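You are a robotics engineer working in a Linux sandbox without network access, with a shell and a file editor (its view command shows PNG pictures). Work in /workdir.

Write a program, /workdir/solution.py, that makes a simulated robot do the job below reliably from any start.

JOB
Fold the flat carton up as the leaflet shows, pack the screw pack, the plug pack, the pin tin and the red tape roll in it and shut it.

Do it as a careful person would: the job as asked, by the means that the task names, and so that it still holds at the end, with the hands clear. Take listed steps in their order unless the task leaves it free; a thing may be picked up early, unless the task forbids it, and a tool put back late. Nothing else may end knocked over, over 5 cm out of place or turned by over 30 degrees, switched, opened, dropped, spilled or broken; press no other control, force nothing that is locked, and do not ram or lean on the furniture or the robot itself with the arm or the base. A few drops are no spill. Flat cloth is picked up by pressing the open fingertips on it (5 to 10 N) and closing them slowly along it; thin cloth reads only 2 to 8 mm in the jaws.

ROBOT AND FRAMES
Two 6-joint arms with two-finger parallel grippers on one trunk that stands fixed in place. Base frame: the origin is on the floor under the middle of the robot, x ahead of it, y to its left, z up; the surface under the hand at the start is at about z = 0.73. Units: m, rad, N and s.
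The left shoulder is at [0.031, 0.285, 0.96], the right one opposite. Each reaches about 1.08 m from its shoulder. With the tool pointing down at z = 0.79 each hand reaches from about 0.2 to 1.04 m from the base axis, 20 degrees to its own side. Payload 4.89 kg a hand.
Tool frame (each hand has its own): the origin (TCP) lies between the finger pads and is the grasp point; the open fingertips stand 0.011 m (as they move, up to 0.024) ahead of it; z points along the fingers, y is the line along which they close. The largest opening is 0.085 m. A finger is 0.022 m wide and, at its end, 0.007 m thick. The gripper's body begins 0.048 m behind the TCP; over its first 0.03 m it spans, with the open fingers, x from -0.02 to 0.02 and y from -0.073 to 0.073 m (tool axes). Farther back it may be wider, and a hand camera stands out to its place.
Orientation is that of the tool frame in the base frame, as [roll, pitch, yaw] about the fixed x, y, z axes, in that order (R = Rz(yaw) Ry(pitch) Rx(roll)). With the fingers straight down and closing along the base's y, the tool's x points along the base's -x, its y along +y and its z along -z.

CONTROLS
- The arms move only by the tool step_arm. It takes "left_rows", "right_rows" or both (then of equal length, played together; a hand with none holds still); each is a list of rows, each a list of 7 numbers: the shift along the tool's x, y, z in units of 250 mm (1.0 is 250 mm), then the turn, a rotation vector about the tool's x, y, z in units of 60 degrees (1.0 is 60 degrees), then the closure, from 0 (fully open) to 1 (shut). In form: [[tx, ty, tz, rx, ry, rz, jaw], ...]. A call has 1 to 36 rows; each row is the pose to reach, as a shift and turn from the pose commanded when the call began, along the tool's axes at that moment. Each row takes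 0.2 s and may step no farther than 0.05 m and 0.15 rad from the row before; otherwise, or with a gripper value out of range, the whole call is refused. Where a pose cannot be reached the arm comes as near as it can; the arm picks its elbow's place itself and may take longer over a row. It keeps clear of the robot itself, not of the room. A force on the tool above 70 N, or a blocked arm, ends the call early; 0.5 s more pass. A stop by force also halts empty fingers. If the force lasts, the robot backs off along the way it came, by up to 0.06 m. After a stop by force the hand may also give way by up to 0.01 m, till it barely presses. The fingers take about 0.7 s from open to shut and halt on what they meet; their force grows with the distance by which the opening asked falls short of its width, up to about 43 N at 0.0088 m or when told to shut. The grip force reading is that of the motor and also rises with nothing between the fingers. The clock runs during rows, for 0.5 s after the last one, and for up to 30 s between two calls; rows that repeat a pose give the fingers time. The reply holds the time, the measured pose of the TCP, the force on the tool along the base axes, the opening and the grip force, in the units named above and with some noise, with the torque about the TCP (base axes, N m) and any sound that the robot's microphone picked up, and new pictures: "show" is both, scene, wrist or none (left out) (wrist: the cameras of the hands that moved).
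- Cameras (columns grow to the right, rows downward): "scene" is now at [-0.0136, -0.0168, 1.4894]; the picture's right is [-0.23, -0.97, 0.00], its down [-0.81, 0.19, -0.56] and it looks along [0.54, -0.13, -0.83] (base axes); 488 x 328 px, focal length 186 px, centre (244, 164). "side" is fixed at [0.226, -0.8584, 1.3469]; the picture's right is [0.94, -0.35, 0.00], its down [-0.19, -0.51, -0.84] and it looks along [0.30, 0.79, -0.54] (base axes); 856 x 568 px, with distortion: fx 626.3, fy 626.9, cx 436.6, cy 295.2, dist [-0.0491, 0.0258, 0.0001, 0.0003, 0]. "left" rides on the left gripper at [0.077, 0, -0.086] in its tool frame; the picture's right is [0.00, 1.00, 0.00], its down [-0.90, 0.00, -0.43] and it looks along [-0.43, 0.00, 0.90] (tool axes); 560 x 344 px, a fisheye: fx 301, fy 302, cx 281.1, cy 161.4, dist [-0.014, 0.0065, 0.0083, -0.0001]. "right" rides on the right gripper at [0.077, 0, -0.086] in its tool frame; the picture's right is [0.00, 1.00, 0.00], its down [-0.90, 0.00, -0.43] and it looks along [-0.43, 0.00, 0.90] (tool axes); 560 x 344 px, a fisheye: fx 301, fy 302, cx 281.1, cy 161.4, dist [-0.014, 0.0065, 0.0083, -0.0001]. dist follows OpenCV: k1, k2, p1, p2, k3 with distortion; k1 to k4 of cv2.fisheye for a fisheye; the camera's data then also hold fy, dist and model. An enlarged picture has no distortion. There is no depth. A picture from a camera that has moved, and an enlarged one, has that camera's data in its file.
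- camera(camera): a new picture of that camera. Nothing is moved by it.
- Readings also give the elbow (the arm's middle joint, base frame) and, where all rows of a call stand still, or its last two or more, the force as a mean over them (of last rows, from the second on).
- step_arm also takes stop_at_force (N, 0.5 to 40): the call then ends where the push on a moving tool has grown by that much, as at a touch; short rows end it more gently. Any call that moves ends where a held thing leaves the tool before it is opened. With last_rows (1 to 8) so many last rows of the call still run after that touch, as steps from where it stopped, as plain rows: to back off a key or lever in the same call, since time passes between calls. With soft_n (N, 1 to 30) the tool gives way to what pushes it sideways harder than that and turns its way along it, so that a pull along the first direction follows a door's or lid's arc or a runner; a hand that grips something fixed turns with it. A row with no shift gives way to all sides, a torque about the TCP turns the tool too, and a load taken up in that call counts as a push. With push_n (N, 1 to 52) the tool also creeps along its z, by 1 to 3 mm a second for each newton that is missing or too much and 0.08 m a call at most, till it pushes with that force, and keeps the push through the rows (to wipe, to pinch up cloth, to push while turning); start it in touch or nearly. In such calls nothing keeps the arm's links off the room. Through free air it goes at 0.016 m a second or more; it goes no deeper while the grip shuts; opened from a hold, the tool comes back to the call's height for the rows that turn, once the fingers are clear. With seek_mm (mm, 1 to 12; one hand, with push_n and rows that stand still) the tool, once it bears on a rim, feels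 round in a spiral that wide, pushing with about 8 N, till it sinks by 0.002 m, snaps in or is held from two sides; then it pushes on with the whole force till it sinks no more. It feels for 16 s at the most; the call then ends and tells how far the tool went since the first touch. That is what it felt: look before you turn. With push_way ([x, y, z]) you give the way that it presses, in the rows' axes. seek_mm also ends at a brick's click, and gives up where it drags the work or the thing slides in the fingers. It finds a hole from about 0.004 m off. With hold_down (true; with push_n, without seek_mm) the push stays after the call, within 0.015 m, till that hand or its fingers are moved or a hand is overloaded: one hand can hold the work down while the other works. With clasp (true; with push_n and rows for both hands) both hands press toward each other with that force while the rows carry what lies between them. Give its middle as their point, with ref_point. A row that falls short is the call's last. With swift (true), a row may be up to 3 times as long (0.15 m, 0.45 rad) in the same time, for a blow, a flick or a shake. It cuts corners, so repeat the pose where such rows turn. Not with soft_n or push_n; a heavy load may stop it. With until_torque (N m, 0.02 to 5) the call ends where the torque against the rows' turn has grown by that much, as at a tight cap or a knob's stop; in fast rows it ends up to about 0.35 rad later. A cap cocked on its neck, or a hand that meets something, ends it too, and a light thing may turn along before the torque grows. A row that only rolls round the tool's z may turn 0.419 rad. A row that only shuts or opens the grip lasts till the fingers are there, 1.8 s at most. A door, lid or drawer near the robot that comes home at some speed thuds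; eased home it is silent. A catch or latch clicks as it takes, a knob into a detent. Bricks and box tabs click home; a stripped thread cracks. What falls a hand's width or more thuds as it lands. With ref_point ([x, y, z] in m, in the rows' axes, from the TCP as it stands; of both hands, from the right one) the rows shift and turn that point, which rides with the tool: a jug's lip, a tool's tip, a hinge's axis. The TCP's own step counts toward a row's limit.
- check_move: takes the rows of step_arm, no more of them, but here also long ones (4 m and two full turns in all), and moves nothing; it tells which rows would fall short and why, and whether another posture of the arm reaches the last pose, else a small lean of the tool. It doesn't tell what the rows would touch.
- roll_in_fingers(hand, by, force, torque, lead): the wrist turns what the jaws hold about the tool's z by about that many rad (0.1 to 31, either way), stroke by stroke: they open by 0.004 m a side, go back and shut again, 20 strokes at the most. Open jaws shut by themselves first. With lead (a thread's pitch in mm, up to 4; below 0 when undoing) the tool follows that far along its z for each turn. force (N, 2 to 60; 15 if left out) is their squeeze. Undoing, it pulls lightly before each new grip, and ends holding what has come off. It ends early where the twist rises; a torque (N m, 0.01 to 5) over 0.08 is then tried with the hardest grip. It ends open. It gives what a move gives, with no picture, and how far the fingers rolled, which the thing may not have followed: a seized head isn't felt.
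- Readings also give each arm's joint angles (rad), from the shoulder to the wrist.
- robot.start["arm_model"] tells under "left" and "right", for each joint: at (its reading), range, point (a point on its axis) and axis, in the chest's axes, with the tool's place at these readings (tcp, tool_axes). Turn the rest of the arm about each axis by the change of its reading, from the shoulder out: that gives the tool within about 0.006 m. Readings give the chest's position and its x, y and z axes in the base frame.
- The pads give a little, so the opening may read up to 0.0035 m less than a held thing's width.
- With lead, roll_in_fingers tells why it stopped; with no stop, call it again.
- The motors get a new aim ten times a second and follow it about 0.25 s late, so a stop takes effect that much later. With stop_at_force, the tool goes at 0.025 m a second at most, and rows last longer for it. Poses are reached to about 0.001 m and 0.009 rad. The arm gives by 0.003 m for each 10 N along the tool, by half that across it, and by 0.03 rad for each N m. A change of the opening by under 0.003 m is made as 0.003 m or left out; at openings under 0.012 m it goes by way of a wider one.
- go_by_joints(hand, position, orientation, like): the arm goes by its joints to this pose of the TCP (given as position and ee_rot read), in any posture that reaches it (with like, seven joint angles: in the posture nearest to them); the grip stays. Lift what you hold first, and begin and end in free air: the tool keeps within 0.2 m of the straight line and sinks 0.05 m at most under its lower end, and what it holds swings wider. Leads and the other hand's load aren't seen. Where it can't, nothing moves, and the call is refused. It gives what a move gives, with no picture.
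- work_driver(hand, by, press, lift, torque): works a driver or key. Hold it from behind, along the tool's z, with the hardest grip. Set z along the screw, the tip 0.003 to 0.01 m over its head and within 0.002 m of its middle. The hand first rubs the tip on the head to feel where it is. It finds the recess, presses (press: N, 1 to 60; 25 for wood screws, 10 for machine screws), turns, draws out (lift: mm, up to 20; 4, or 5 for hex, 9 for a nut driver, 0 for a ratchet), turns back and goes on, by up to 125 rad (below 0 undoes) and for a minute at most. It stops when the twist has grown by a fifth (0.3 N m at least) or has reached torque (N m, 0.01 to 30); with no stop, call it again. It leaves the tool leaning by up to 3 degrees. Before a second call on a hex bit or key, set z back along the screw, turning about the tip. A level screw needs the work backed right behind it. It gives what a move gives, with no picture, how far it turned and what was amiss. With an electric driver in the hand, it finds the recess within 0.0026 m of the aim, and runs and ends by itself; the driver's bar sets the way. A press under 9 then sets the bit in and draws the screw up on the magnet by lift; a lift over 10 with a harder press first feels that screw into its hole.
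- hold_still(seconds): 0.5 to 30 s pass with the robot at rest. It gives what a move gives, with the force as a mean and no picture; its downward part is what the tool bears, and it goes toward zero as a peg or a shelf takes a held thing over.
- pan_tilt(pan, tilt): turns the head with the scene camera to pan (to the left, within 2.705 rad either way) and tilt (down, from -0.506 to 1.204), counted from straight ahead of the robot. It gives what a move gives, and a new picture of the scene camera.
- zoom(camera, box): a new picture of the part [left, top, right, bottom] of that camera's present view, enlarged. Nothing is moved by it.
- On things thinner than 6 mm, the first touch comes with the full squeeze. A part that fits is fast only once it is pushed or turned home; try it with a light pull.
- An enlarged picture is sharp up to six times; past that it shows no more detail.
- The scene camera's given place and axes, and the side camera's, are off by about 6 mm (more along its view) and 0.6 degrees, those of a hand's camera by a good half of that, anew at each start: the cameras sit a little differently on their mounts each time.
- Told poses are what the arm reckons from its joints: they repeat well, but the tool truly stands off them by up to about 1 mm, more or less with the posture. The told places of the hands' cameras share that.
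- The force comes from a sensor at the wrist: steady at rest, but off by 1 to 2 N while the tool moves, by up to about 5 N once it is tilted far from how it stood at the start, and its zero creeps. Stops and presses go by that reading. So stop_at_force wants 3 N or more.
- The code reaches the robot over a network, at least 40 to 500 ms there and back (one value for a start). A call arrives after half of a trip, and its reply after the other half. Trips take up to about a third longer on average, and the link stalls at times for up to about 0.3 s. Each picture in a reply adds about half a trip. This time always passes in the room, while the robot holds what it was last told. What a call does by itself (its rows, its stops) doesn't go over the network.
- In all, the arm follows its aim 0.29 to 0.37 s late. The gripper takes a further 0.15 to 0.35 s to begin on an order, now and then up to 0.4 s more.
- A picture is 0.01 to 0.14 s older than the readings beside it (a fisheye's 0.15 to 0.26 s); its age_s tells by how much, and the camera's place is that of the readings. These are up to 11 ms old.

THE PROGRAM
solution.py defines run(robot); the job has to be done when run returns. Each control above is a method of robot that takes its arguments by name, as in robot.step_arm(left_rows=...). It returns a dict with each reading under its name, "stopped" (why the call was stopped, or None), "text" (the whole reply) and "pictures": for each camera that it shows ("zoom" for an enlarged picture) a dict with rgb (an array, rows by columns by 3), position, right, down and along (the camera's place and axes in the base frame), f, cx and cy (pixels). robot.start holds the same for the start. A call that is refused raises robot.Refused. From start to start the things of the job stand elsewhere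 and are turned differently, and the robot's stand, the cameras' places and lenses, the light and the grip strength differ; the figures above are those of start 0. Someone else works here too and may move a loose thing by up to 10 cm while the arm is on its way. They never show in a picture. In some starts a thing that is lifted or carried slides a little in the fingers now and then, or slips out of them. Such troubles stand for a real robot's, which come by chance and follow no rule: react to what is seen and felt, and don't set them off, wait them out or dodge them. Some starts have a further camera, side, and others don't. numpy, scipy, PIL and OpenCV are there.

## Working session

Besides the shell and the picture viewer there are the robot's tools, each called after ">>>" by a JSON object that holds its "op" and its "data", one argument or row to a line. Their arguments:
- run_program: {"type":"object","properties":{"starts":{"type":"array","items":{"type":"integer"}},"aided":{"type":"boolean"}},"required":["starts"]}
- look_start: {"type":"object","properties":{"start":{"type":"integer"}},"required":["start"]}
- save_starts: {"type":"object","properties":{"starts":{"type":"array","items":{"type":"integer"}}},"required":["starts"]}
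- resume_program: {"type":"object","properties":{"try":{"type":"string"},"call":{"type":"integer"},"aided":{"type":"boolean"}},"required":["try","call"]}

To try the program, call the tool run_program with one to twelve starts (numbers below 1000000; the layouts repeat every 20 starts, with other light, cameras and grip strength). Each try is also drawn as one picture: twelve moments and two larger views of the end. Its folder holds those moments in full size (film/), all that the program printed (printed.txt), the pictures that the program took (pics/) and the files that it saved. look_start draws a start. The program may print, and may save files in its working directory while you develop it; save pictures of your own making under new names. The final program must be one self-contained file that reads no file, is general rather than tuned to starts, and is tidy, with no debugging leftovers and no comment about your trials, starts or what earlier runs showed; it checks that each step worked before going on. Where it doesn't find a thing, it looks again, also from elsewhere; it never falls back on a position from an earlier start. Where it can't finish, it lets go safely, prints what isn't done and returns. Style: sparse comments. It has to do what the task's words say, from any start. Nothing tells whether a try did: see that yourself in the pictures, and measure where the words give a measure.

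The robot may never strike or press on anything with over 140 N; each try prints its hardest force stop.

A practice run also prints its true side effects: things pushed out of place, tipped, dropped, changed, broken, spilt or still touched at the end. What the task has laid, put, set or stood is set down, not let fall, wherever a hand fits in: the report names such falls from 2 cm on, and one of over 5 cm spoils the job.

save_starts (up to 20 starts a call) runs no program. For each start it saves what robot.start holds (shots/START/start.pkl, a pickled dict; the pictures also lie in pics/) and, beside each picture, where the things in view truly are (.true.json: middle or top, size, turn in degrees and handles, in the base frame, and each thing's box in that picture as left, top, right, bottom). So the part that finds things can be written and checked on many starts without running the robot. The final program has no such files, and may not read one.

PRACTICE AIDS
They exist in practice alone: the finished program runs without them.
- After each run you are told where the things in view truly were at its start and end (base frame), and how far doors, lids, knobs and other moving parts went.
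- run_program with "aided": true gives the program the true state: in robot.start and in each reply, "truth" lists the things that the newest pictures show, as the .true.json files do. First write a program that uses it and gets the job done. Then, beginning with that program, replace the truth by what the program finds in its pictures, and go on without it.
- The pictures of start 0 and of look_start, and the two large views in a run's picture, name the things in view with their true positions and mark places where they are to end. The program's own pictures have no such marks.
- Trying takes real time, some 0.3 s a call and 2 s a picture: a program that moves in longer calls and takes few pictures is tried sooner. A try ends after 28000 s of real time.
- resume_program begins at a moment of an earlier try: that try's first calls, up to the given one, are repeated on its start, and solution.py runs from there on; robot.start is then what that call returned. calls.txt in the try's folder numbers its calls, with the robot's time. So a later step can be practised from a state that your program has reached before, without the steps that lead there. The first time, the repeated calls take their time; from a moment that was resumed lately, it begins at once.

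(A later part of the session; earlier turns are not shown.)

```bash
cd /workdir; cat b.sh; echo ------; cat src/base.py; echo ------; cat src/dbg.py; echo ------; cat src/fold.py; echo ------; cat src/aid.py; echo ------; cat exp.py; ls runs
```

```text
cat src/base.py src/dbg.py src/fold.py src/aid.py exp.py > solution.py
------
import numpy as np
import cv2
from scipy.spatial.transform import Rotation as Rot

HANDS = ('left', 'right')
UP = np.array([0.0, 0.0, 1.0])
rad = np.radians


def vec(*a):
    return np.array(a, float)


def unit(v):
    v = np.asarray(v, float)
    return v / np.linalg.norm(v)


def turn(axis, angle):
    return Rot.from_rotvec(unit(axis) * angle).as_matrix()


def rotvec(R):
    return Rot.from_matrix(R).as_rotvec()


def frame(z, x):
    """Tool axes with the fingers along z and the camera towards x."""
    z = unit(z)
    x = unit(np.asarray(x, float) - np.dot(x, z) * z)
    return np.column_stack([x, np.cross(z, x), z])


def tip_reach(gap):
    """How far the fingertips stand ahead of the TCP at this opening."""
    s = (gap / 2 - 0.005) / 0.057
    return 0.0105 + 0.057 * (np.sqrt(1 - s * s) - 0.753)


class Pose:
    def __init__(self, p, R, gap):
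        self.p, self.R, self.gap = np.array(p, float), np.array(R, float), float(gap)

    def moved(self, d=(0, 0, 0), gap=None):
        return Pose(self.p + d, self.R, self.gap if gap is None else gap)

    def towards(self, o, t):
        R = self.R @ Rot.from_rotvec(t * rotvec(self.R.T @ o.R)).as_matrix()
        return Pose(self.p + t * (o.p - self.p), R, self.gap + t * (o.gap - self.gap))


class Arms:
    """Moves both hands along lists of absolute poses."""

    def __init__(self, robot):
        self.robot = robot
        self.last = robot.start
        self.aim = {}
        for h in HANDS:
            self.aim[h] = self.pose(h)

    def pose(self, h):
        r = self.last
        R = Rot.from_euler('xyz', r[h + '_ee_rot']).as_matrix()
        return Pose(r[h + '_position'], R, min(r[h + '_finger_gap'], 0.085))

    def force(self, h):
        return np.array(self.last[h + '_force'], float)

    def sync(self, h):
        gap = self.aim[h].gap
        self.aim[h] = self.pose(h)
        self.aim[h].gap = gap

    def rows(self, h, poses):
        a = self.aim[h]
        return [[*map(float, a.R.T @ (q.p - a.p) / 0.25), *map(float, rotvec(a.R.T @ q.R) / rad(60)),
                 float(np.clip(1 - q.gap / 0.085, 0, 1))] for q in poses]

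    def play(self, paths, **kw):
        n = max(len(p) for p in paths.values())
        paths = {h: p + [p[-1]] * (n - len(p)) for h, p in paths.items()}
        for i in range(0, n, 36):
            part = {h: p[i:i + 36] for h, p in paths.items()}
            self.last = self.robot.step_arm(**{h + '_rows': self.rows(h, p) for h, p in part.items()}, **kw)
            for h, p in part.items():
                self.aim[h] = p[-1]
            if self.last['stopped']:
                for h in part:
                    self.sync(h)
                return self.last['stopped']
        return None

    def path(self, h, goals, step=0.03, swing=0.13):
        out, a = [], self.aim[h]
        for b in goals if isinstance(goals, list) else [goals]:
            n = max(1, int(np.ceil(max(np.linalg.norm(b.p - a.p) / step,
                                       np.linalg.norm(rotvec(a.R.T @ b.R)) / swing) - 1e-6)))
            out += [a.towards(b, (i + 1) / n) for i in range(n)]
            a = b
        return out

    def go(self, h, goals, step=0.03, swing=0.13, **kw):
        return self.play({h: self.path(h, goals, step, swing)}, **kw)
------

import time as _time
_T0 = _time.time()
def show(A, tag='', hands=HANDS):
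    r = A.last
    s = f"[{tag}] t={r['time']:.1f} rt={_time.time()-_T0:.0f} stop={r['stopped']}"
    for h in hands:
        q = A.pose(h)
        s += f"\n    {h[0]} p={np.round(q.p*1000,1)} err={np.round((q.p-A.aim[h].p)*1000,1)} rerr={np.round(np.degrees(rotvec(q.R@A.aim[h].R.T)),1)} F={r[h+'_force']} gap={r[h+'_finger_gap']*1000:.1f} gf={r[h+'_grasp_force']}"
    print(s)
TRUTH = {}
def truth(r, quiet=False):
    out = []
    for t in r.get('truth') or []:
        TRUTH[t['name'].replace('flat carton ', '')] = t
        if 'now' in t and abs(t['now']) > 0.6:
            out.append(f"{''.join(w[0] for w in t['name'].split()[2:])}={t['now']:.0f}")
        elif t['name'] == 'flat carton':
            out.append(f"C={t['centre'][:2]},{t['yaw']}" + (f",tilt{t['tilt']}" if t['tilt'] else ""))
    if not quiet:
        print('    truth:', ' '.join(sorted(out)))
    return TRUTH
------


MM = 0.001
X, Y, Z = np.eye(3)
HALF = 1.5 * MM
FINGER_W, FINGER_T = 11 * MM, 6.5 * MM


class Trouble(Exception):
    pass


def swing(d, n, deg):
    return d * np.cos(rad(deg)) + n * np.sin(rad(deg))


class Folder:
    def __init__(self, robot):
        self.robot = robot
        self.A = Arms(robot)

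    def set_carton(self, c, yaw):
        self.c, self.C = np.array(c, float), turn(UP, yaw)
        self.front, self.back = HANDS if self.C[1, 1] < 0 else HANDS[::-1]
        self.near = X * -np.sign(self.C[0, 0])

    def at(self, p, R, gap=0.0, x=0.0, y=0.0):
        """The pose that puts a point of the fingertips' plane at p; p and R are in the carton's frame."""
        R = self.C @ R
        return Pose(self.c + self.C @ p - R @ vec(x, y, tip_reach(gap)), R, gap)

    def shift(self, h, d):
        return self.A.aim[h].moved(self.C @ d)

    def push(self, h):
        return -self.A.force(h) @ self.C

    def go(self, h, goals, step=0.03, **kw):
        why = self.A.go(h, goals, step, **kw)
        if why and 'stop_at_force' not in kw:
            raise Trouble(why)
        return why

    def hold_over(self, h, p, lean=25):
        out = Y if h == self.back else -Y
        R = frame(swing(-Z, -out, lean), out)
        self.go(h, [self.at(p + 0.14 * Z + 0.05 * out, R), self.at(p + 0.015 * Z, R)])
        self.A.sync(h)
        self.go(h, self.at(p, R), step=0.002, stop_at_force=4)

    def press(self, h, depth=0.013):
        self.A.sync(h)
        self.go(h, self.A.aim[h].moved(-depth * UP + vec(-0.002, 0, 0)), step=0.003)

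    def ease(self, h, depth=0.013):
        self.go(h, self.A.aim[h].moved(depth * UP - vec(-0.002, 0, 0)), step=0.004)

    def pry(self, h, holder, hinge, d, length, R, force, to=50, bow=0.0):
        """Lifts a flat panel by pressing the side of the shut fingers on its edge."""
        A = self.A
        x = -FINGER_W * np.sign(R[:, 0] @ d)
        edge = hinge + length * d
        self.go(h, [self.at(edge + 0.004 * d + 0.10 * Z, R, x=x), self.at(edge + 0.004 * d + 0.008 * Z, R, x=x)])
        A.sync(h)
        self.go(h, self.at(edge + 0.004 * d - 0.004 * Z, R, x=x), step=0.001, stop_at_force=3)
        self.press(holder)
        self.go(h, [self.shift(h, 0.4 * MM * Z), self.shift(h, 0.4 * MM * Z - (4 * MM + force / 4000) * d)], step=0.5 * MM)
        for _ in range(4):
            now = -self.push(h) @ d
            print('  preload', now, self.push(h))
            if now > 0.8 * force:
                break
            self.go(h, self.shift(h, -(force - now) / 3500 * d), step=0.5 * MM)
        a = A.aim[h]
        arc = [a.moved(self.C @ ((length - min(t, 8) * 0.3 * MM - bow * min(t / 20, 1) ** 2) * swing(d, Z, t) - length * d))
               for t in (1, 3, 6, 10, 15, *np.arange(20, to + 1, 6))]
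        self.go(h, arc)
        print('  lifted', self.push(h))
        self.go(h, [self.shift(h, 0.006 * swing(d, Z, to)), self.shift(h, 0.006 * Z + 0.6 * length * d)], step=0.008)

    def raise_side(self, d):
        h, holder = self.front, self.back
        R = frame(-Z, self.near)
        self.pry(h, holder, 86.5 * MM * d + 0.02 * Y, d, 50 * MM, R, 11)
        self.snap()
        hinge = 86.5 * MM * d - 0.025 * Y
        x = -FINGER_W * np.sign(self.near @ d)

        def finger(t):
            if t <= 90:
                return self.at(hinge + 50 * MM * swing(d, Z, t) + HALF * np.sin(rad(t)) * d - 13 * MM * Z, R, x=x)
            return self.at(hinge + 37 * MM * swing(d, Z, t) - HALF * swing(d, Z, t + 90), R, x=x)
        self.go(h, [finger(20).moved(self.C @ (0.008 * d + 0.02 * Z)), finger(20).moved(self.C @ (0.008 * d))], step=0.015)
        self.go(h, [finger(t) for t in range(20, 133, 4)], step=0.005)
        print('  over', self.push(h))
        self.side_test(finger)
        self.go(h, [finger(t) for t in range(130, 59, -10)] + [finger(60).moved(0.06 * UP)], step=0.015)
        self.ease(holder)

    def fold_ear(self, h, d, out, to=155):
        """Swings the ear of side d, which points along out, into the box."""
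        R = frame(-Z, self.near)
        hinge = 93 * MM * d + 75.5 * MM * out + 30 * MM * Z

        def finger(t, r=42 * MM):
            n = swing(out, -d, t + 90)
            back = HALF + FINGER_W * abs(n[0]) + 8 * MM * abs(n[1])
            return self.at(hinge + r * swing(out, -d, t) - back * n, R)
        start = self.at(hinge + 42 * MM * out + 0.035 * d, R)
        self.go(h, [start.moved(0.06 * UP), start])
        self.go(h, [finger(t) for t in range(0, to + 1, 5)], step=0.008)
        print('  ear', self.push(h))
        self.snap()
        self.go(h, [finger(t) for t in range(to, 64, -10)] + [finger(60).moved(0.06 * UP)], step=0.015)

    def raise_front(self):
        h, holder = self.front, self.back
        hinge = -79 * MM * Y
        self.pry(h, holder, hinge, -Y, 104.5 * MM, frame(-Z, -Y), 10, to=50, bow=1.5 * MM)
        self.snap()
        assert TRUTH['front wall']['now'] > 8
        R, gap = frame(-Z, self.near), 45 * MM
        inner = np.sign(R[1, 1])

        def finger(s, z, gap):
            return self.at(hinge + s * MM * Y + z * MM * Z, R, gap, y=inner * gap / 2)

        def lifting(t):
            s, z = -104 * np.cos(rad(t)), 104 * np.sin(rad(t))
            return finger(s - 12 - 1.5 * np.sin(rad(t)), z - 15, gap)
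        self.go(h, [lifting(18).moved(self.C @ (-0.01 * Y + 0.04 * Z)), lifting(18).moved(self.C @ (-0.01 * Y))], step=0.015)
        self.go(h, [lifting(t) for t in range(18, 91, 4)], step=0.01)
        print('  up', self.push(h))
        self.snap()

        def rolling(t, r=36):
            s = 7 * np.sin(rad(t / 2)) + r * np.sin(rad(t)) - 1.5 * np.cos(rad(t))
            z = 50 + 7 * np.cos(rad(t / 2)) + r * np.cos(rad(t)) + 1.5 * np.sin(rad(t))
            if t < 90:
                return finger(s - 6 * np.cos(rad(t)), z + 5 * np.sin(rad(2 * t)) * 0, gap)
            return finger(s, z, min(gap, (s + 2) * MM) if t > 110 else gap)
        for a, b in ((0, 45), (45, 90), (90, 120), (120, 150), (150, 165), (165, 180)):
            self.go(h, [rolling(t) for t in np.linspace(a, b, 10)], step=0.01)
            print('  roll', b, self.push(h), self.A.last[h + '_finger_gap'], self.A.last[h + '_grasp_force'], [l for l in self.A.last['text'].splitlines() if 'sound' in l or 'click' in l])
            self.snap()
------


class Aid(Folder):
    def snap(self, box=[250,200,490,400], cam='side'):
        T = truth(self.robot.zoom(camera=cam, box=box))
        self.from_truth()
    def from_truth(self):
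        t = TRUTH['flat carton']
        self.set_carton((*t['centre'][:2], 0.7435), rad(t['yaw']))
    def side_test(self, finger): pass
------
def run(robot):
    J = Aid(robot); A=J.A
    J.snap()
    A.aim['left'].gap=A.aim['right'].gap=0
    A.sync(J.back); J.go(J.back, J.shift(J.back,0.01*Z))
    J.hold_over(J.back, 0.03*Y)
    J.raise_front()
    h=J.front
    J.go(h,[A.aim[h].moved(gap=0.03)]*3); J.snap()
    J.go(h,J.shift(h,0.1*Z)); J.snap()
002_start0
003_start0
004_start0
005_start0
006_start0
007_start0
008_start0
009_start0
010_start0
011_start0
012_start0
013_start0
014_start0
015_start0
016_start0
017_start0
018_start0
```

```bash
cd /workdir; cat vis.py; ls pics; ls start0/pics; cat start0/pics/000_scene.json; cat shots/0/pics/*scene.true.json | head -c 5000
```

```text
import json, numpy as np, cv2
from PIL import Image
def load(path):
    d=json.load(open(path.replace('.png','.json')))
    d={k:(np.array(v) if isinstance(v,list) else v) for k,v in d.items()}
    d['rgb']=np.array(Image.open(path).convert('RGB'))
    return d
def project(pic,P):
    P=np.asarray(P,float)
    M=np.array([pic['right'],pic['down'],pic['along']])
    q=(P-pic['position'])@M.T
    x,y=q[...,0]/q[...,2],q[...,1]/q[...,2]
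    m=pic.get('model')
    if m=='fisheye':
        r=np.hypot(x,y)+1e-12; t=np.arctan(r); k=pic['dist']
        s=t*(1+k[0]*t**2+k[1]*t**4+k[2]*t**6+k[3]*t**8)/r
        x,y=x*s,y*s
    elif m=='radial':
        k=pic['dist']; r2=x*x+y*y; s=1+k[0]*r2+k[1]*r2*r2
        x,y=x*s,y*s
    return np.stack([pic['cx']+pic['f']*x,pic['cy']+pic.get('fy',pic['f'])*y],-1)
def mont(paths,out,cols=2,scale=1):
    ims=[Image.open(p).convert('RGB') for p in paths]
    w=max(i.width for i in ims); h=max(i.height for i in ims)
    W=Image.new('RGB',(w*cols,h*((len(ims)+cols-1)//cols)))
    for k,i in enumerate(ims): W.paste(i,((k%cols)*w,(k//cols)*h))
    if scale!=1: W=W.resize((int(W.width*scale),int(W.height*scale)),Image.LANCZOS)
    W.save(out)
all0.png
all1.png
leaf.png
m.png
rect.png
000_left.json
000_left.png
000_right.json
000_right.png
000_scene.json
000_scene.png
000_side.json
000_side.png
{"position": [-0.0136, -0.0168, 1.4894], "right": [-0.2255, -0.9743, 0.0], "down": [-0.808, 0.187, -0.5588], "along": [0.5444, -0.126, -0.8293], "f": 186.1, "cx": 244.0, "cy": 164.0, "age_s": 0.071}{"time_s": 0.0, "things": [{"name": "flat carton", "centre": [0.435, -0.019, 0.743], "size": [0.173, 0.158, 0.003], "yaw": 179.0, "tilt": 0, "foot_top_z": [0.742, 0.745], "box": [202, 158, 241, 195]}, {"name": "screw pack", "centre": [0.62, 0.257, 0.749], "size": [0.056, 0.04, 0.02], "yaw": -106.0, "tilt": 22, "foot_top_z": [0.73, 0.768], "box": [152, 151, 167, 158]}, {"name": "flat carton inside", "top": [0.435, -0.021, 0.745], "size": [0.146, 0.121], "yaw": 179.0}, {"name": "plug pack", "centre": [0.53, 0.293, 0.752], "size": [0.058, 0.042, 0.02], "yaw": -166.0, "tilt": 0, "foot_top_z": [0.742, 0.762], "box": [144, 163, 158, 178]}, {"name": "pin tin", "centre": [0.56, -0.468, 0.751], "size": [0.048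, 0.048, 0.019], "yaw": -23.0, "tilt": 0, "foot_top_z": [0.742, 0.761], "box": [296, 133, 306, 142]}, {"name": "red tape roll", "centre": [0.435, -0.402, 0.751], "size": [0.05, 0.05, 0.019], "yaw": -80.0, "tilt": 0, "foot_top_z": [0.742, 0.761], "box": [293, 154, 304, 164]}, {"name": "flat carton inner wall", "centre": [0.438, 0.142, 0.743], "handles": [[0.439, 0.158, 0.743]], "moves": "turns", "axis": [1.0, -0.02, 0.0], "pivot": [0.438, 0.117, 0.743], "now": 0.0, "shut_open": [90.0, 0.0], "box": [179, 166, 192, 199]}, {"name": "flat carton left front ear", "centre": [0.549, 0.084, 0.743], "handles": [[0.539, 0.107, 0.743]], "moves": "turns", "axis": [1.0, -0.02, 0.0], "pivot": [0.549, 0.054, 0.743], "now": -0.0, "shut_open": [90.0, 0.0], "box": [190, 155, 203, 165]}, {"name": "flat carton wall top", "centre": [0.438, 0.114, 0.743], "moves": "turns", "axis": [1.0, -0.02, 0.0], "pivot": [0.438, 0.11, 0.743], "now": 0.0, "shut_open": [90.0, 0.0], "box": [190, 165, 194, 198]}, {"name": "flat carton left lid wing", "centre": [0.532, -0.227, 0.743], "handles": [[0.546, -0.239, 0.743]], "moves": "turns", "axis": [-0.02, -1.0, 0.0], "pivot": [0.513, -0.224, 0.743], "now": 0.0, "shut_open": [90.0, 0.0], "box": [246, 146, 272, 156]}, {"name": "flat carton front wall", "centre": [0.437, 0.085, 0.743], "moves": "turns", "axis": [1.0, -0.02, 0.0], "pivot": [0.437, 0.06, 0.743], "now": -0.0, "shut_open": [90.0, 0.0], "box": [192, 163, 206, 198]}, {"name": "flat carton left side", "centre": [0.547, -0.021, 0.743], "moves": "turns", "axis": [-0.02, -1.0, 0.0], "pivot": [0.522, -0.021, 0.743], "now": 0.0, "shut_open": [90.0, 0.0], "box": [202, 150, 234, 163]}, {"name": "flat carton lid flap", "centre": [0.429, -0.317, 0.743], "handles": [[0.429, -0.33, 0.743]], "moves": "turns", "axis":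 [-1.0, 0.02, 0.0], "pivot": [0.429, -0.296, 0.743], "now": 0.0, "shut_open": [90.0, 0.0], "box": [274, 152, 291, 178]}, {"name": "flat carton leaflet", "centre": [0.75, -0.027, 0.863], "size": [0.42, 0.193, 0.265], "yaw": -88.0, "tilt": 0, "foot_top_z": [0.73, 0.995], "box": [159, 73, 254, 150]}, {"name": "flat carton right front ear", "centre": [0.326, 0.088, 0.743], "handles": [[0.331, 0.111, 0.743]], "moves": "turns", "axis": [1.0, -0.02, 0.0], "pivot": [0.324, 0.059, 0.743], "now": -0.0, "shut_open": [90.0, 0.0], "box": [192, 196, 207, 208]}, {"name": "flat carton left back ear", "centre": [0.544, -0.125, 0.743], "handles": [[0.534, -0.146, 0.743]], "moves": "turns", "axis": [-1.0, 0.02, 0.0], "pivot": [0.546, -0.097, 0.743], "now": 0.0, "shut_open": [90.0, 0.0], "box": [232, 149, 245, 157]}]}
```

View /workdir/pics/leaf.png

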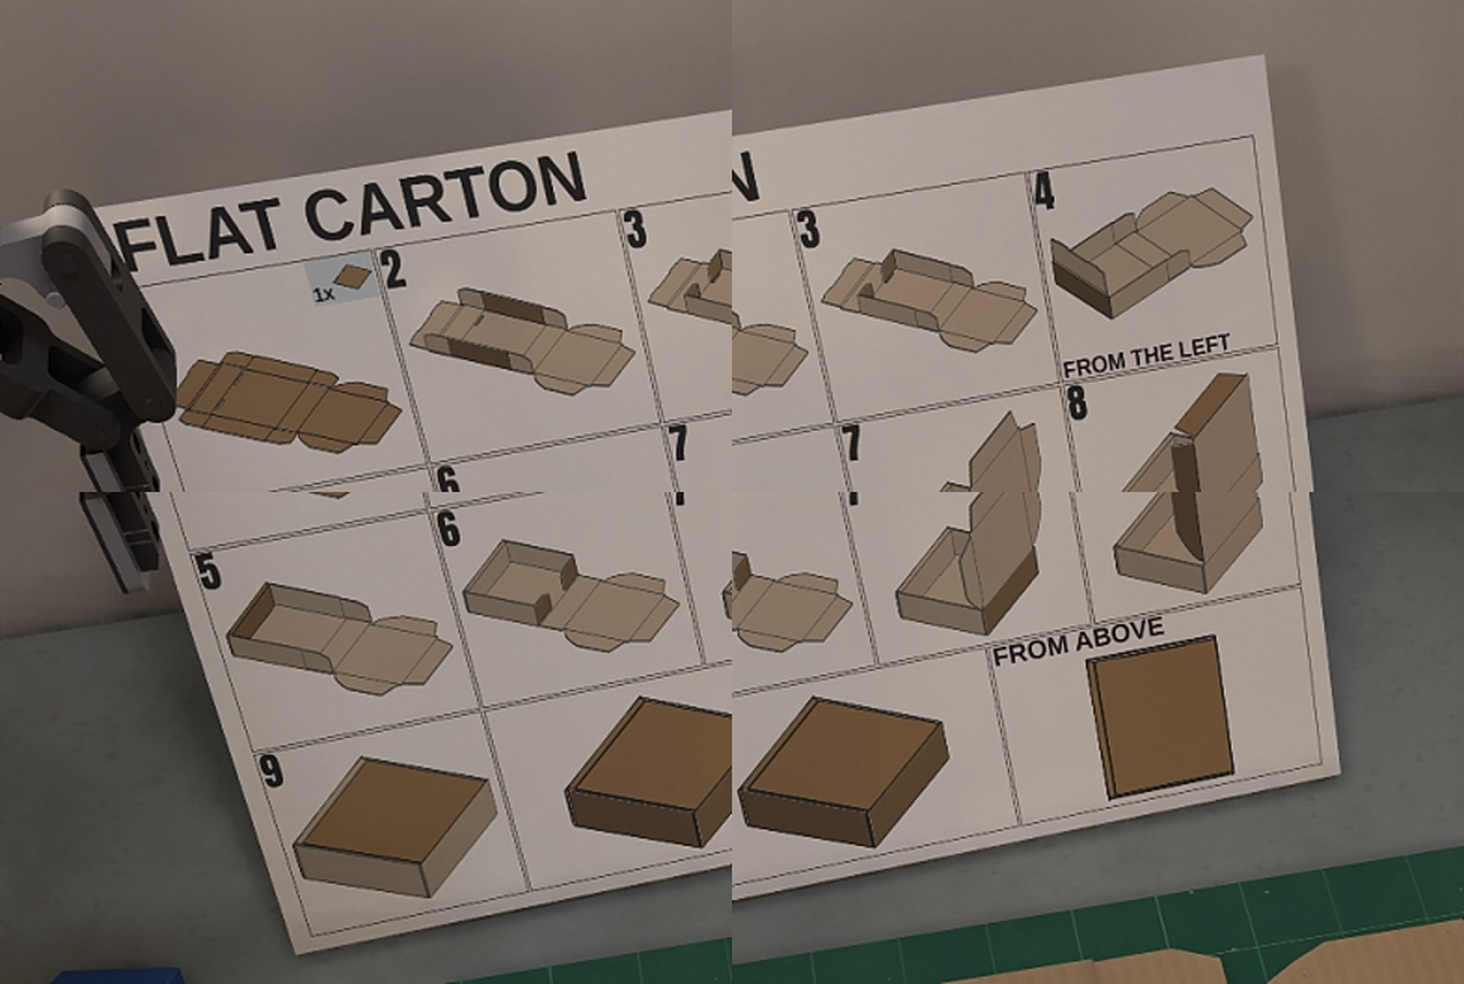

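View /workdir/start0/pics/000_side.png

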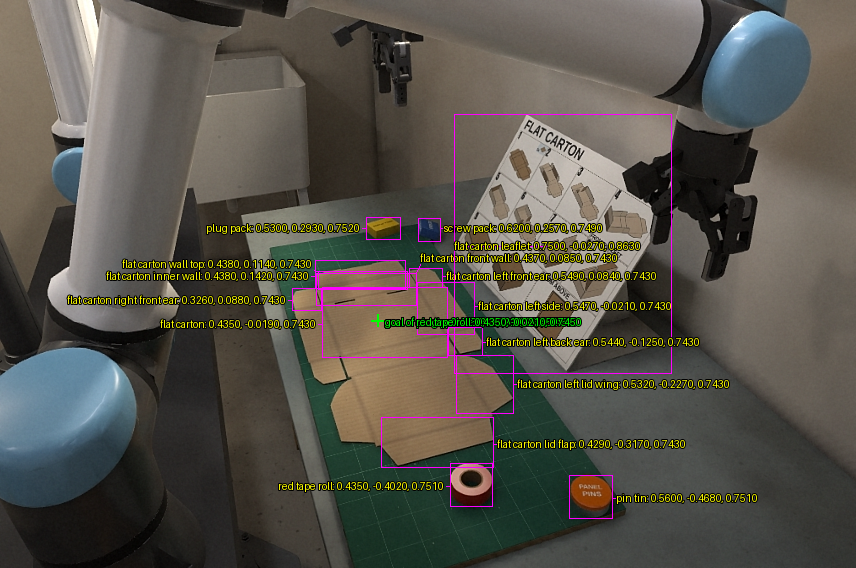

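```bash
cd /workdir; cat runs/018_start0/printed.txt; tail -20 runs/018_start0/calls.txt; cat runs/017_start0/printed.txt | tail -40; ls runs/018_start0 runs/018_start0/pics
```

```text
    truth: C=[0.435, -0.019],179.0 lfe=78 ls=67 rfe=88 rs=67
  preload 6.293804757554081 [-0.40990447  6.29380476  0.2       ]
  preload 9.103849747854348 [0.14113741 9.10384975 0.1       ]
  lifted [ 0.40692004 -0.39295812  1.        ]
    truth: C=[0.435, -0.019],179.0 iw=-2 lfe=78 ls=67 rfe=88 rs=67 wt=4
Traceback (most recent call last):
  File "solution.py", line 288, in run
    J.raise_front()
    ~~~~~~~~~~~~~^^
  File "solution.py", line 247, in raise_front
    assert TRUTH['front wall']['now'] > 8
           ^^^^^^^^^^^^^^^^^^^^^^^^^^^^^^
AssertionError
42 127.3 s step_arm
43 135.3 s step_arm
44 136.2 s step_arm
45 136.4 s zoom
46 140.6 s step_arm
47 140.8 s zoom
48 142.9 s step_arm
49 143.0 s zoom
50 143.3 s zoom
51 144.4 s step_arm
52 147.2 s step_arm
53 148.5 s step_arm
54 152.7 s step_arm
55 155.9 s step_arm
56 157.7 s step_arm
57 161.2 s step_arm
58 162.6 s step_arm
59 165.6 s step_arm
60 168.2 s step_arm
61 168.3 s zoom
    truth: C=[0.435, -0.019],179.0 lfe=78 ls=67 rs=67
now [  -0.2 -194.8   -0.9] [1.2 6.  0.1]
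pre [  -0.2 -194.6   -1.2] [-1.   9.6 -2.4]
up [  -0.2 -194.2    0. ] [-0.4  9.2  0.2]
up [-1.000e-01 -1.942e+02  8.000e-01] [0.  9.  0.1]
up [  -0.  -193.9    2.3] [0.3 9.  0.4]
up [   0.2 -193.6    4.8] [1.3 9.5 0.4]
up [-1.000e-01 -1.931e+02  8.600e+00] [1.  8.6 0.3]
up [-1.000e-01 -1.925e+02  1.340e+01] [0.7 5.5 0.5]
up [ 1.000e-01 -1.916e+02  1.870e+01] [0.7 6.  0.7]
    truth: C=[0.435, -0.019],179.0 fw=6 iw=4 lfe=78 ls=67 rs=67 wt=5
runs/018_start0:
calls.txt
film
film.png
pics
printed.txt
solution.py

runs/018_start0/pics:
069_zoom.json
069_zoom.png
070_zoom.json
070_zoom.png
083_zoom.json
083_zoom.png
```

```bash
cd /workdir; cat runs/014_start0/printed.txt | head -60; cat runs/015_start0/printed.txt | head -50; sed -n '/^def run/,$p' runs/017_start0/solution.py
```

```text
    truth: C=[0.435, -0.019],179.0
mat th -2 r 52.9 Fr -0.1 Ft 0.0 L 0.0 [ 0.3 -1.3  0.4] stopped in row 14 (right hand): the force on the t
[hold] t=12.8 rt=12 stop=None
    l p=[455.4  26.1 771.3] err=[ 1.7  0.1 12.2] rerr=[-0.4 -0.5 -0. ] F=[-1.1, -1.0, 29.3] gap=0.0 gf=33.1
in th -2 r 49.5 Fr 11.5 Ft -2.2 L 0.2 [-0.2 -1.1 28.9] 
lift th 50 r 47.7 Fr 15.5 Ft 4.8 L -0.7 [ 3.6  0.9 27.8] 
    truth: C=[0.437, -0.019],179.0 rs=50
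off th 36 r 70.0 Fr 0.1 Ft 0.1 L -0.7 [ 3.   1.  28.1] 
    truth: C=[0.437, -0.019],179.0 rs=21
push70 th 60 r 40.1 Fr 3.3 Ft 3.5 L -0.7 [ 3.1  0.2 28.3] 
    truth: C=[0.437, -0.019],179.0 rs=68
    truth: C=[0.437, -0.019],179.0 rs=33
push90 th 86 r 37.8 Fr 2.4 Ft 3.2 L -0.7 [ 2.8  0.2 28.6] 
    truth: C=[0.437, -0.019],179.0 rs=89
    truth: C=[0.437, -0.019],179.0 rs=45
push105 th 101 r 37.3 Fr 0.7 Ft 4.6 L -0.6 [ 2.8 -0.2 28.4] 
    truth: C=[0.437, -0.019],179.0 rs=103
    truth: C=[0.437, -0.019],179.0 rs=52
push120 th 116 r 37.3 Fr 0.9 Ft 4.1 L -0.6 [ 2.8 -0.5 28.4] 
    truth: C=[0.437, -0.019],179.0 rs=117
    truth: C=[0.437, -0.019],179.0 rs=60
push135 th 131 r 37.1 Fr -1.4 Ft 3.9 L -0.6 [ 2.5 -0.3 28.5] 
    truth: C=[0.437, -0.02],179.0 rs=133
    truth: C=[0.437, -0.02],179.0 rs=70
push150 th 141 r 37.1 Fr -1.7 Ft 12.2 L -0.6 [ 3.1 -0.7 27.9] 
    truth: C=[0.437, -0.02],179.0 rbe=-16 rfe=-16 rs=142
    truth: C=[0.437, -0.02],180.0 rbe=-4 rfe=-4 rs=80
push165 th 150 r 37.4 Fr -1.0 Ft 23.1 L -0.6 [ 3.7 -0.7 27.5] 
    truth: C=[0.437, -0.02],180.0 rbe=-45 rfe=-45 rs=152
    truth: C=[0.437, -0.02],180.0 rbe=-30 rfe=-30 rs=94
    truth: C=[0.437, -0.02],180.0 rbe=-30 rfe=-29 rs=94
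    truth: C=[0.435, -0.019],179.0
  preload 7.502348194960392 [-7.50234819  0.06907649 -0.3       ]
  preload 10.465241226911273 [-10.46524123  -2.08296089  -1.1       ]
  lifted [-12.82946483   1.57633505  -8.9       ]
    truth: C=[0.436, -0.019],179.0 rs=22
  over [-3.4012274   0.04064659 -1.4       ]
    truth: C=[0.436, -0.019],179.0 rs=130
[-2.51009068  0.5562776  -1.3       ]
    truth: C=[0.436, -0.019],179.0 rs=77
  preload 5.674698493379235 [5.67469849 1.49926549 0.6       ]
  preload 10.703606060104574 [10.70360606 -0.11321356  1.        ]
  lifted [ 9.46539353  2.06550848 -4.8       ]
    truth: C=[0.435, -0.018],179.0 ls=22 rs=77
  over [ 1.98224298  1.03475251 -3.4       ]
    truth: C=[0.436, -0.018],179.0 ls=129 rs=77
    truth: C=[0.436, -0.018],179.0 ls=73 rs=77
  ear [-0.90858913  0.48421668  0.3       ]
    truth: C=[0.435, -0.018],179.0 lfe=148 ls=67 rs=77
    truth: C=[0.435, -0.019],179.0 lfe=78 ls=67 rs=77
  ear [1.19632675 0.22091243 0.3       ]
    truth: C=[0.435, -0.019],179.0 lfe=78 ls=67 rfe=162 rs=67
    truth: C=[0.435, -0.019],179.0 ls=67 rfe=88 rs=67
    truth: C=[0.435, -0.019],179.0 lfe=78 ls=67 rfe=88 rs=67
def run(robot):
    J = Aid(robot); A=J.A
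    J.snap(box=[290,230,450,330])
    A.aim['left'].gap=A.aim['right'].gap=0
    h=J.front
    def st(tag):
        q=A.pose(h); print(tag,np.round((q.p-0.0245*UP-J.c)@J.C*1000,1),np.round(J.push(h),1))
    st('now')
    J.go(h,J.shift(h,0.0015*Y)); st('pre')
    for dz in (0.001,0.001,0.002,0.002,0.004,0.005,0.005):
        J.go(h,J.shift(h,dz*Z+0.0002*Y),step=0.001); st('up')
    J.snap(box=[290,230,450,330])
```

```bash
cd /workdir; grep -n "hold_down\|push_n" runs/*/solution.py | cut -c1-220; for r in 003 004 005; do echo == $r; head -c 1500 runs/${r}_start0/printed.txt; done
```

```text
runs/004_start0/solution.py:150:    A.play({'left':[A.aim['left']]*8}, push_n=20, push_way=list(Rh.T@-UP), hold_down=True); show(A,'hold',['left']); print(A.last['text'].splitlines()[-1])
runs/005_start0/solution.py:150:    A.play({'left':[A.aim['left']]*8}, push_n=20, push_way=list(Rh.T@-UP), hold_down=True); show(A,'hold',['left']); print(A.last['text'].splitlines()[-1])
runs/005_start0/solution.py:158:    A.play({'right':[A.aim['right']]*5}, push_n=5, push_way=list(Rw.T@-d)); show(A,'push')
runs/005_start0/solution.py:165:        A.play({'right':[a.moved(arc(x)-arc(rad(a0))) for x in np.linspace(rad(a0),rad(a1),8)]}, push_n=5, push_way=list(Rw.T@-unit(arc(rad(a0+a1)/2)))); show(A,'arc')
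runs/007_start0/solution.py:145:    A.play({'left':[A.aim['left']]*8}, push_n=25, push_way=list(Rh.T@-UP), hold_down=True); show(A,'hold',['left'])
runs/008_start0/solution.py:145:    A.play({'left':[A.aim['left']]*8}, push_n=30, push_way=list(Rh.T@-UP), hold_down=True); show(A,'hold',['left'])
runs/009_start0/solution.py:145:    A.play({'left':[A.aim['left']]*8}, push_n=30, push_way=list(Rh.T@-UP), hold_down=True); show(A,'hold',['left'])
runs/010_start0/solution.py:145:    A.play({'left':[A.aim['left']]*8}, push_n=30, push_way=list(Rh.T@-UP), hold_down=True); show(A,'hold',['left'])
runs/011_start0/solution.py:145:    A.play({'left':[A.aim['left']]*8}, push_n=30, push_way=list(Rh.T@-UP), hold_down=True); show(A,'hold',['left'])
runs/011_start0/solution.py:158:    A.play({'right':[a]*2+[a.moved(arc(t)-arc(0)) for t in (2,5,10,15,20,25,30,35,40,45,50)]}, push_n=15, push_way=list(Rw.T@-unit(arc(20)))); st('lift')
runs/012_start0/solution.py:145:    A.play({'left':[A.aim['left']]*8}, push_n=38, push_way=list(Rh.T@-UP), hold_down=True); show(A,'hold',['left'])
runs/012_start0/solution.py:158:    A.play({'right':[a]*2+[a.moved(arc(t)-arc(0)) for t in (2,6,12,20,28,36,44,52,60,68,75)]}, push_n=16, push_way=list(Rw.T@-unit(arc(35)))); st('lift')
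== 003
    truth: C=[0.435, -0.019, 0.743],179.0,tilt0 fw=-0 iw=0 lbe=0 lf=0 lfe=-0 llw=0 ls=0 rfe=-0 wt=0
[park] t=2.5 rt=1 stop=None
    l p=[ 528.9  183.1 1062.9] err=[0. 0. 0.] rerr=[0. 0. 0.] F=[0.1, -0.1, 0.2] gap=85.1 gf=0.0
    r p=[ 499.4 -500.7 1049.9] err=[-0.6 -0.7 -0.1] rerr=[ 0.  -0.1  0.1] F=[-0.2, -0.1, -0.1] gap=85.1 gf=0.1
[look] t=4.7 rt=2 stop=None
    l p=[467.6  99.6 884.6] err=[ 0.1 -0.4  0.4] rerr=[-0.1 -0.1 -0.2] F=[2.4, -2.1, -0.4] gap=85.1 gf=0.1
    truth: C=[0.435, -0.019, 0.743],179.0,tilt0 bw=-0 fw=-0 iw=0 lbe=0 lfe=-0 ls=0 rfe=-0 rs=0 wt=0
[ 0.0012 -0.0022 -1.    ]
[look] t=7.0 rt=5 stop=None
    l p=[467.5 -50.2 884.3] err=[ 0.  -0.2  0.1] rerr=[-0.  -0.  -0.2] F=[1.9, -1.3, 0.1] gap=85.1 gf=0.0
    truth: C=[0.435, -0.019, 0.743],179.0,tilt0 bw=-0 fw=-0 l=0 lbe=0 lfe=-0 ls=0 rbe=0 rs=0 wt=0
[ 0.0015 -0.0017 -1.    ]
[look] t=9.5 rt=7 stop=None
    l p=[ 467.3 -220.2  884.3] err=[-0.2 -0.2  0.1] rerr=[-0.  -0.1 -0.2] F=[2.3, -1.9, -0.3] gap=85.1 gf=0.1
    truth: C=[0.435, -0.019, 0.743],179.0,tilt0 bw=-0 l=0 lbe=0 lf=0 llw=0 ls=0 rbe=0 rlw=0 rs=0
[ 0.0013 -0.0015 -1.    ]
[above] t=12.4 rt=10 stop=None
    l p=[435.9 -18.8 790.2] err=[0.9 0.2 0.2] rerr=[ 0.1 -0.  -0. ] F=[0.0, -0.6, -0.7] gap=0.0 gf=34.6
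[touch] t=14.3 rt=11 stop=stopped in row 2 (left hand): the force on the tool changed by as much as was asked; the commanded pose now lies on the row's line, as far along as the tool got
    l p=[434.6 -18.7 769.5] err=[0. 0. 0.] rerr=[0. 0. 0.] F=[== 004
    truth: C=[0.435, -0.019, 0.743],179.0,tilt0 fw=-0 iw=0 lbe=0 lf=0 lfe=-0 llw=0 ls=0 rfe=-0 wt=0
[above] t=5.5 rt=3 stop=None
    l p=[436.2  36.5 785. ] err=[ 0.2  0.2 -0.6] rerr=[ 0.2 -0.1  0.2] F=[0.7, -1.7, -0.6] gap=0.0 gf=34.8
    r p=[316.1 -52.5 780.8] err=[ 0.1 -0.6 -0.3] rerr=[0.  0.  0.1] F=[-0.3, -0.2, 0.1] gap=30.4 gf=0.0
[touch] t=7.2 rt=4 stop=stopped in row 1 (left hand): the force on the tool changed by as much as was asked; the commanded pose now lies on the row's line, as far along as the tool got
    l p=[436.3  36.4 772.1] err=[0. 0. 0.] rerr=[0. 0. 0.] F=[0.9, -1.5, 0.0] gap=0.0 gf=33.0
[hold] t=9.6 rt=7 stop=None
    l p=[436.1  36.4 771.3] err=[-0.2  0.  -0.8] rerr=[-0.3 -0.1 -0.1] F=[-3.4, -0.8, 20.9] gap=0.0 gf=33.3
head pan, tilt: [-0.229, 0.977]
[touch] t=11.1 rt=9 stop=stopped in row 1 (right hand): the force on the tool changed by as much as was asked; the commanded pose now lies on the row's line, as far along as the tool got
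    r p=[315.1 -52.1 770.8] err=[0. 0. 0.] rerr=[0. 0. 0.] F=[0.0, 0.7, 0.6] gap=30.4 gf=0.0
tip [130.86125831  35.13928405   1.74849015]
[beside] t=13.1 rt=11 stop=None
    r p=[303.4 -51.7 768.2] err=[ 0.4  0.  -0.3] rerr=[ 0.1 -0.1  0. ] F=[-0.1, -0.1, -0.3] gap=30.4 gf=0.1
[edge] t=14.5 rt=13 stop=stopped in row 1 (right hand): the force on the tool changed by as much as was asked; the commanded pose now lies on the row's line, as far along as the tool got
    l p=[437.   36.5 771.4] err=[ 0.7  0.1 -0.7] rerr=[-0.2 -== 005
    truth: C=[0.435, -0.019, 0.743],179.0,tilt0 fw=-0 iw=0 lbe=0 lf=0 lfe=-0 llw=0 ls=0 rfe=-0 wt=0
[above] t=5.5 rt=3 stop=None
    l p=[436.2  36.5 785.4] err=[ 0.2  0.2 -0.2] rerr=[ 0.1 -0.1 -0. ] F=[1.0, -1.6, -0.1] gap=0.0 gf=34.8
    r p=[315.9 -52.1 780.5] err=[-0.1 -0.2 -0.6] rerr=[ 0.   0.  -0.1] F=[-0.4, 0.0, 0.3] gap=30.4 gf=0.0
[touch] t=7.2 rt=5 stop=stopped in row 1 (left hand): the force on the tool changed by as much as was asked; the commanded pose now lies on the row's line, as far along as the tool got
    l p=[436.3  36.5 772. ] err=[0. 0. 0.] rerr=[0. 0. 0.] F=[1.2, -1.7, 0.3] gap=0.0 gf=33.2
[hold] t=9.6 rt=8 stop=None
    l p=[436.3  36.6 771.5] err=[ 0.   0.1 -0.5] rerr=[-0.3 -0.1 -0.1] F=[-2.8, -0.6, 18.5] gap=0.0 gf=32.6
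head pan, tilt: [-0.229, 0.977]
[touch] t=11.1 rt=9 stop=stopped in row 1 (right hand): the force on the tool changed by as much as was asked; the commanded pose now lies on the row's line, as far along as the tool got
    r p=[315.3 -51.9 770.9] err=[0. 0. 0.] rerr=[0. 0. 0.] F=[0.2, 0.4, 1.0] gap=30.4 gf=0.1
tip [130.6646597   34.91270975   1.84849015]
[beside] t=13.1 rt=12 stop=None
    r p=[303.4 -51.8 768.2] err=[ 0.4 -0.1 -0.4] rerr=[ 0.1 -0.1 -0.1] F=[0.1, -0.1, 0.1] gap=30.4 gf=0.2
[edge] t=14.5 rt=13 stop=stopped in row 1 (right hand): the force on the tool changed by as much as was asked; the commanded pose now lies on the row's line, as far along as the tool got
    l p=[436.4  36.6 771.5] err=[ 0.1  0.1 -0.5] rerr=[-0.3 -
```

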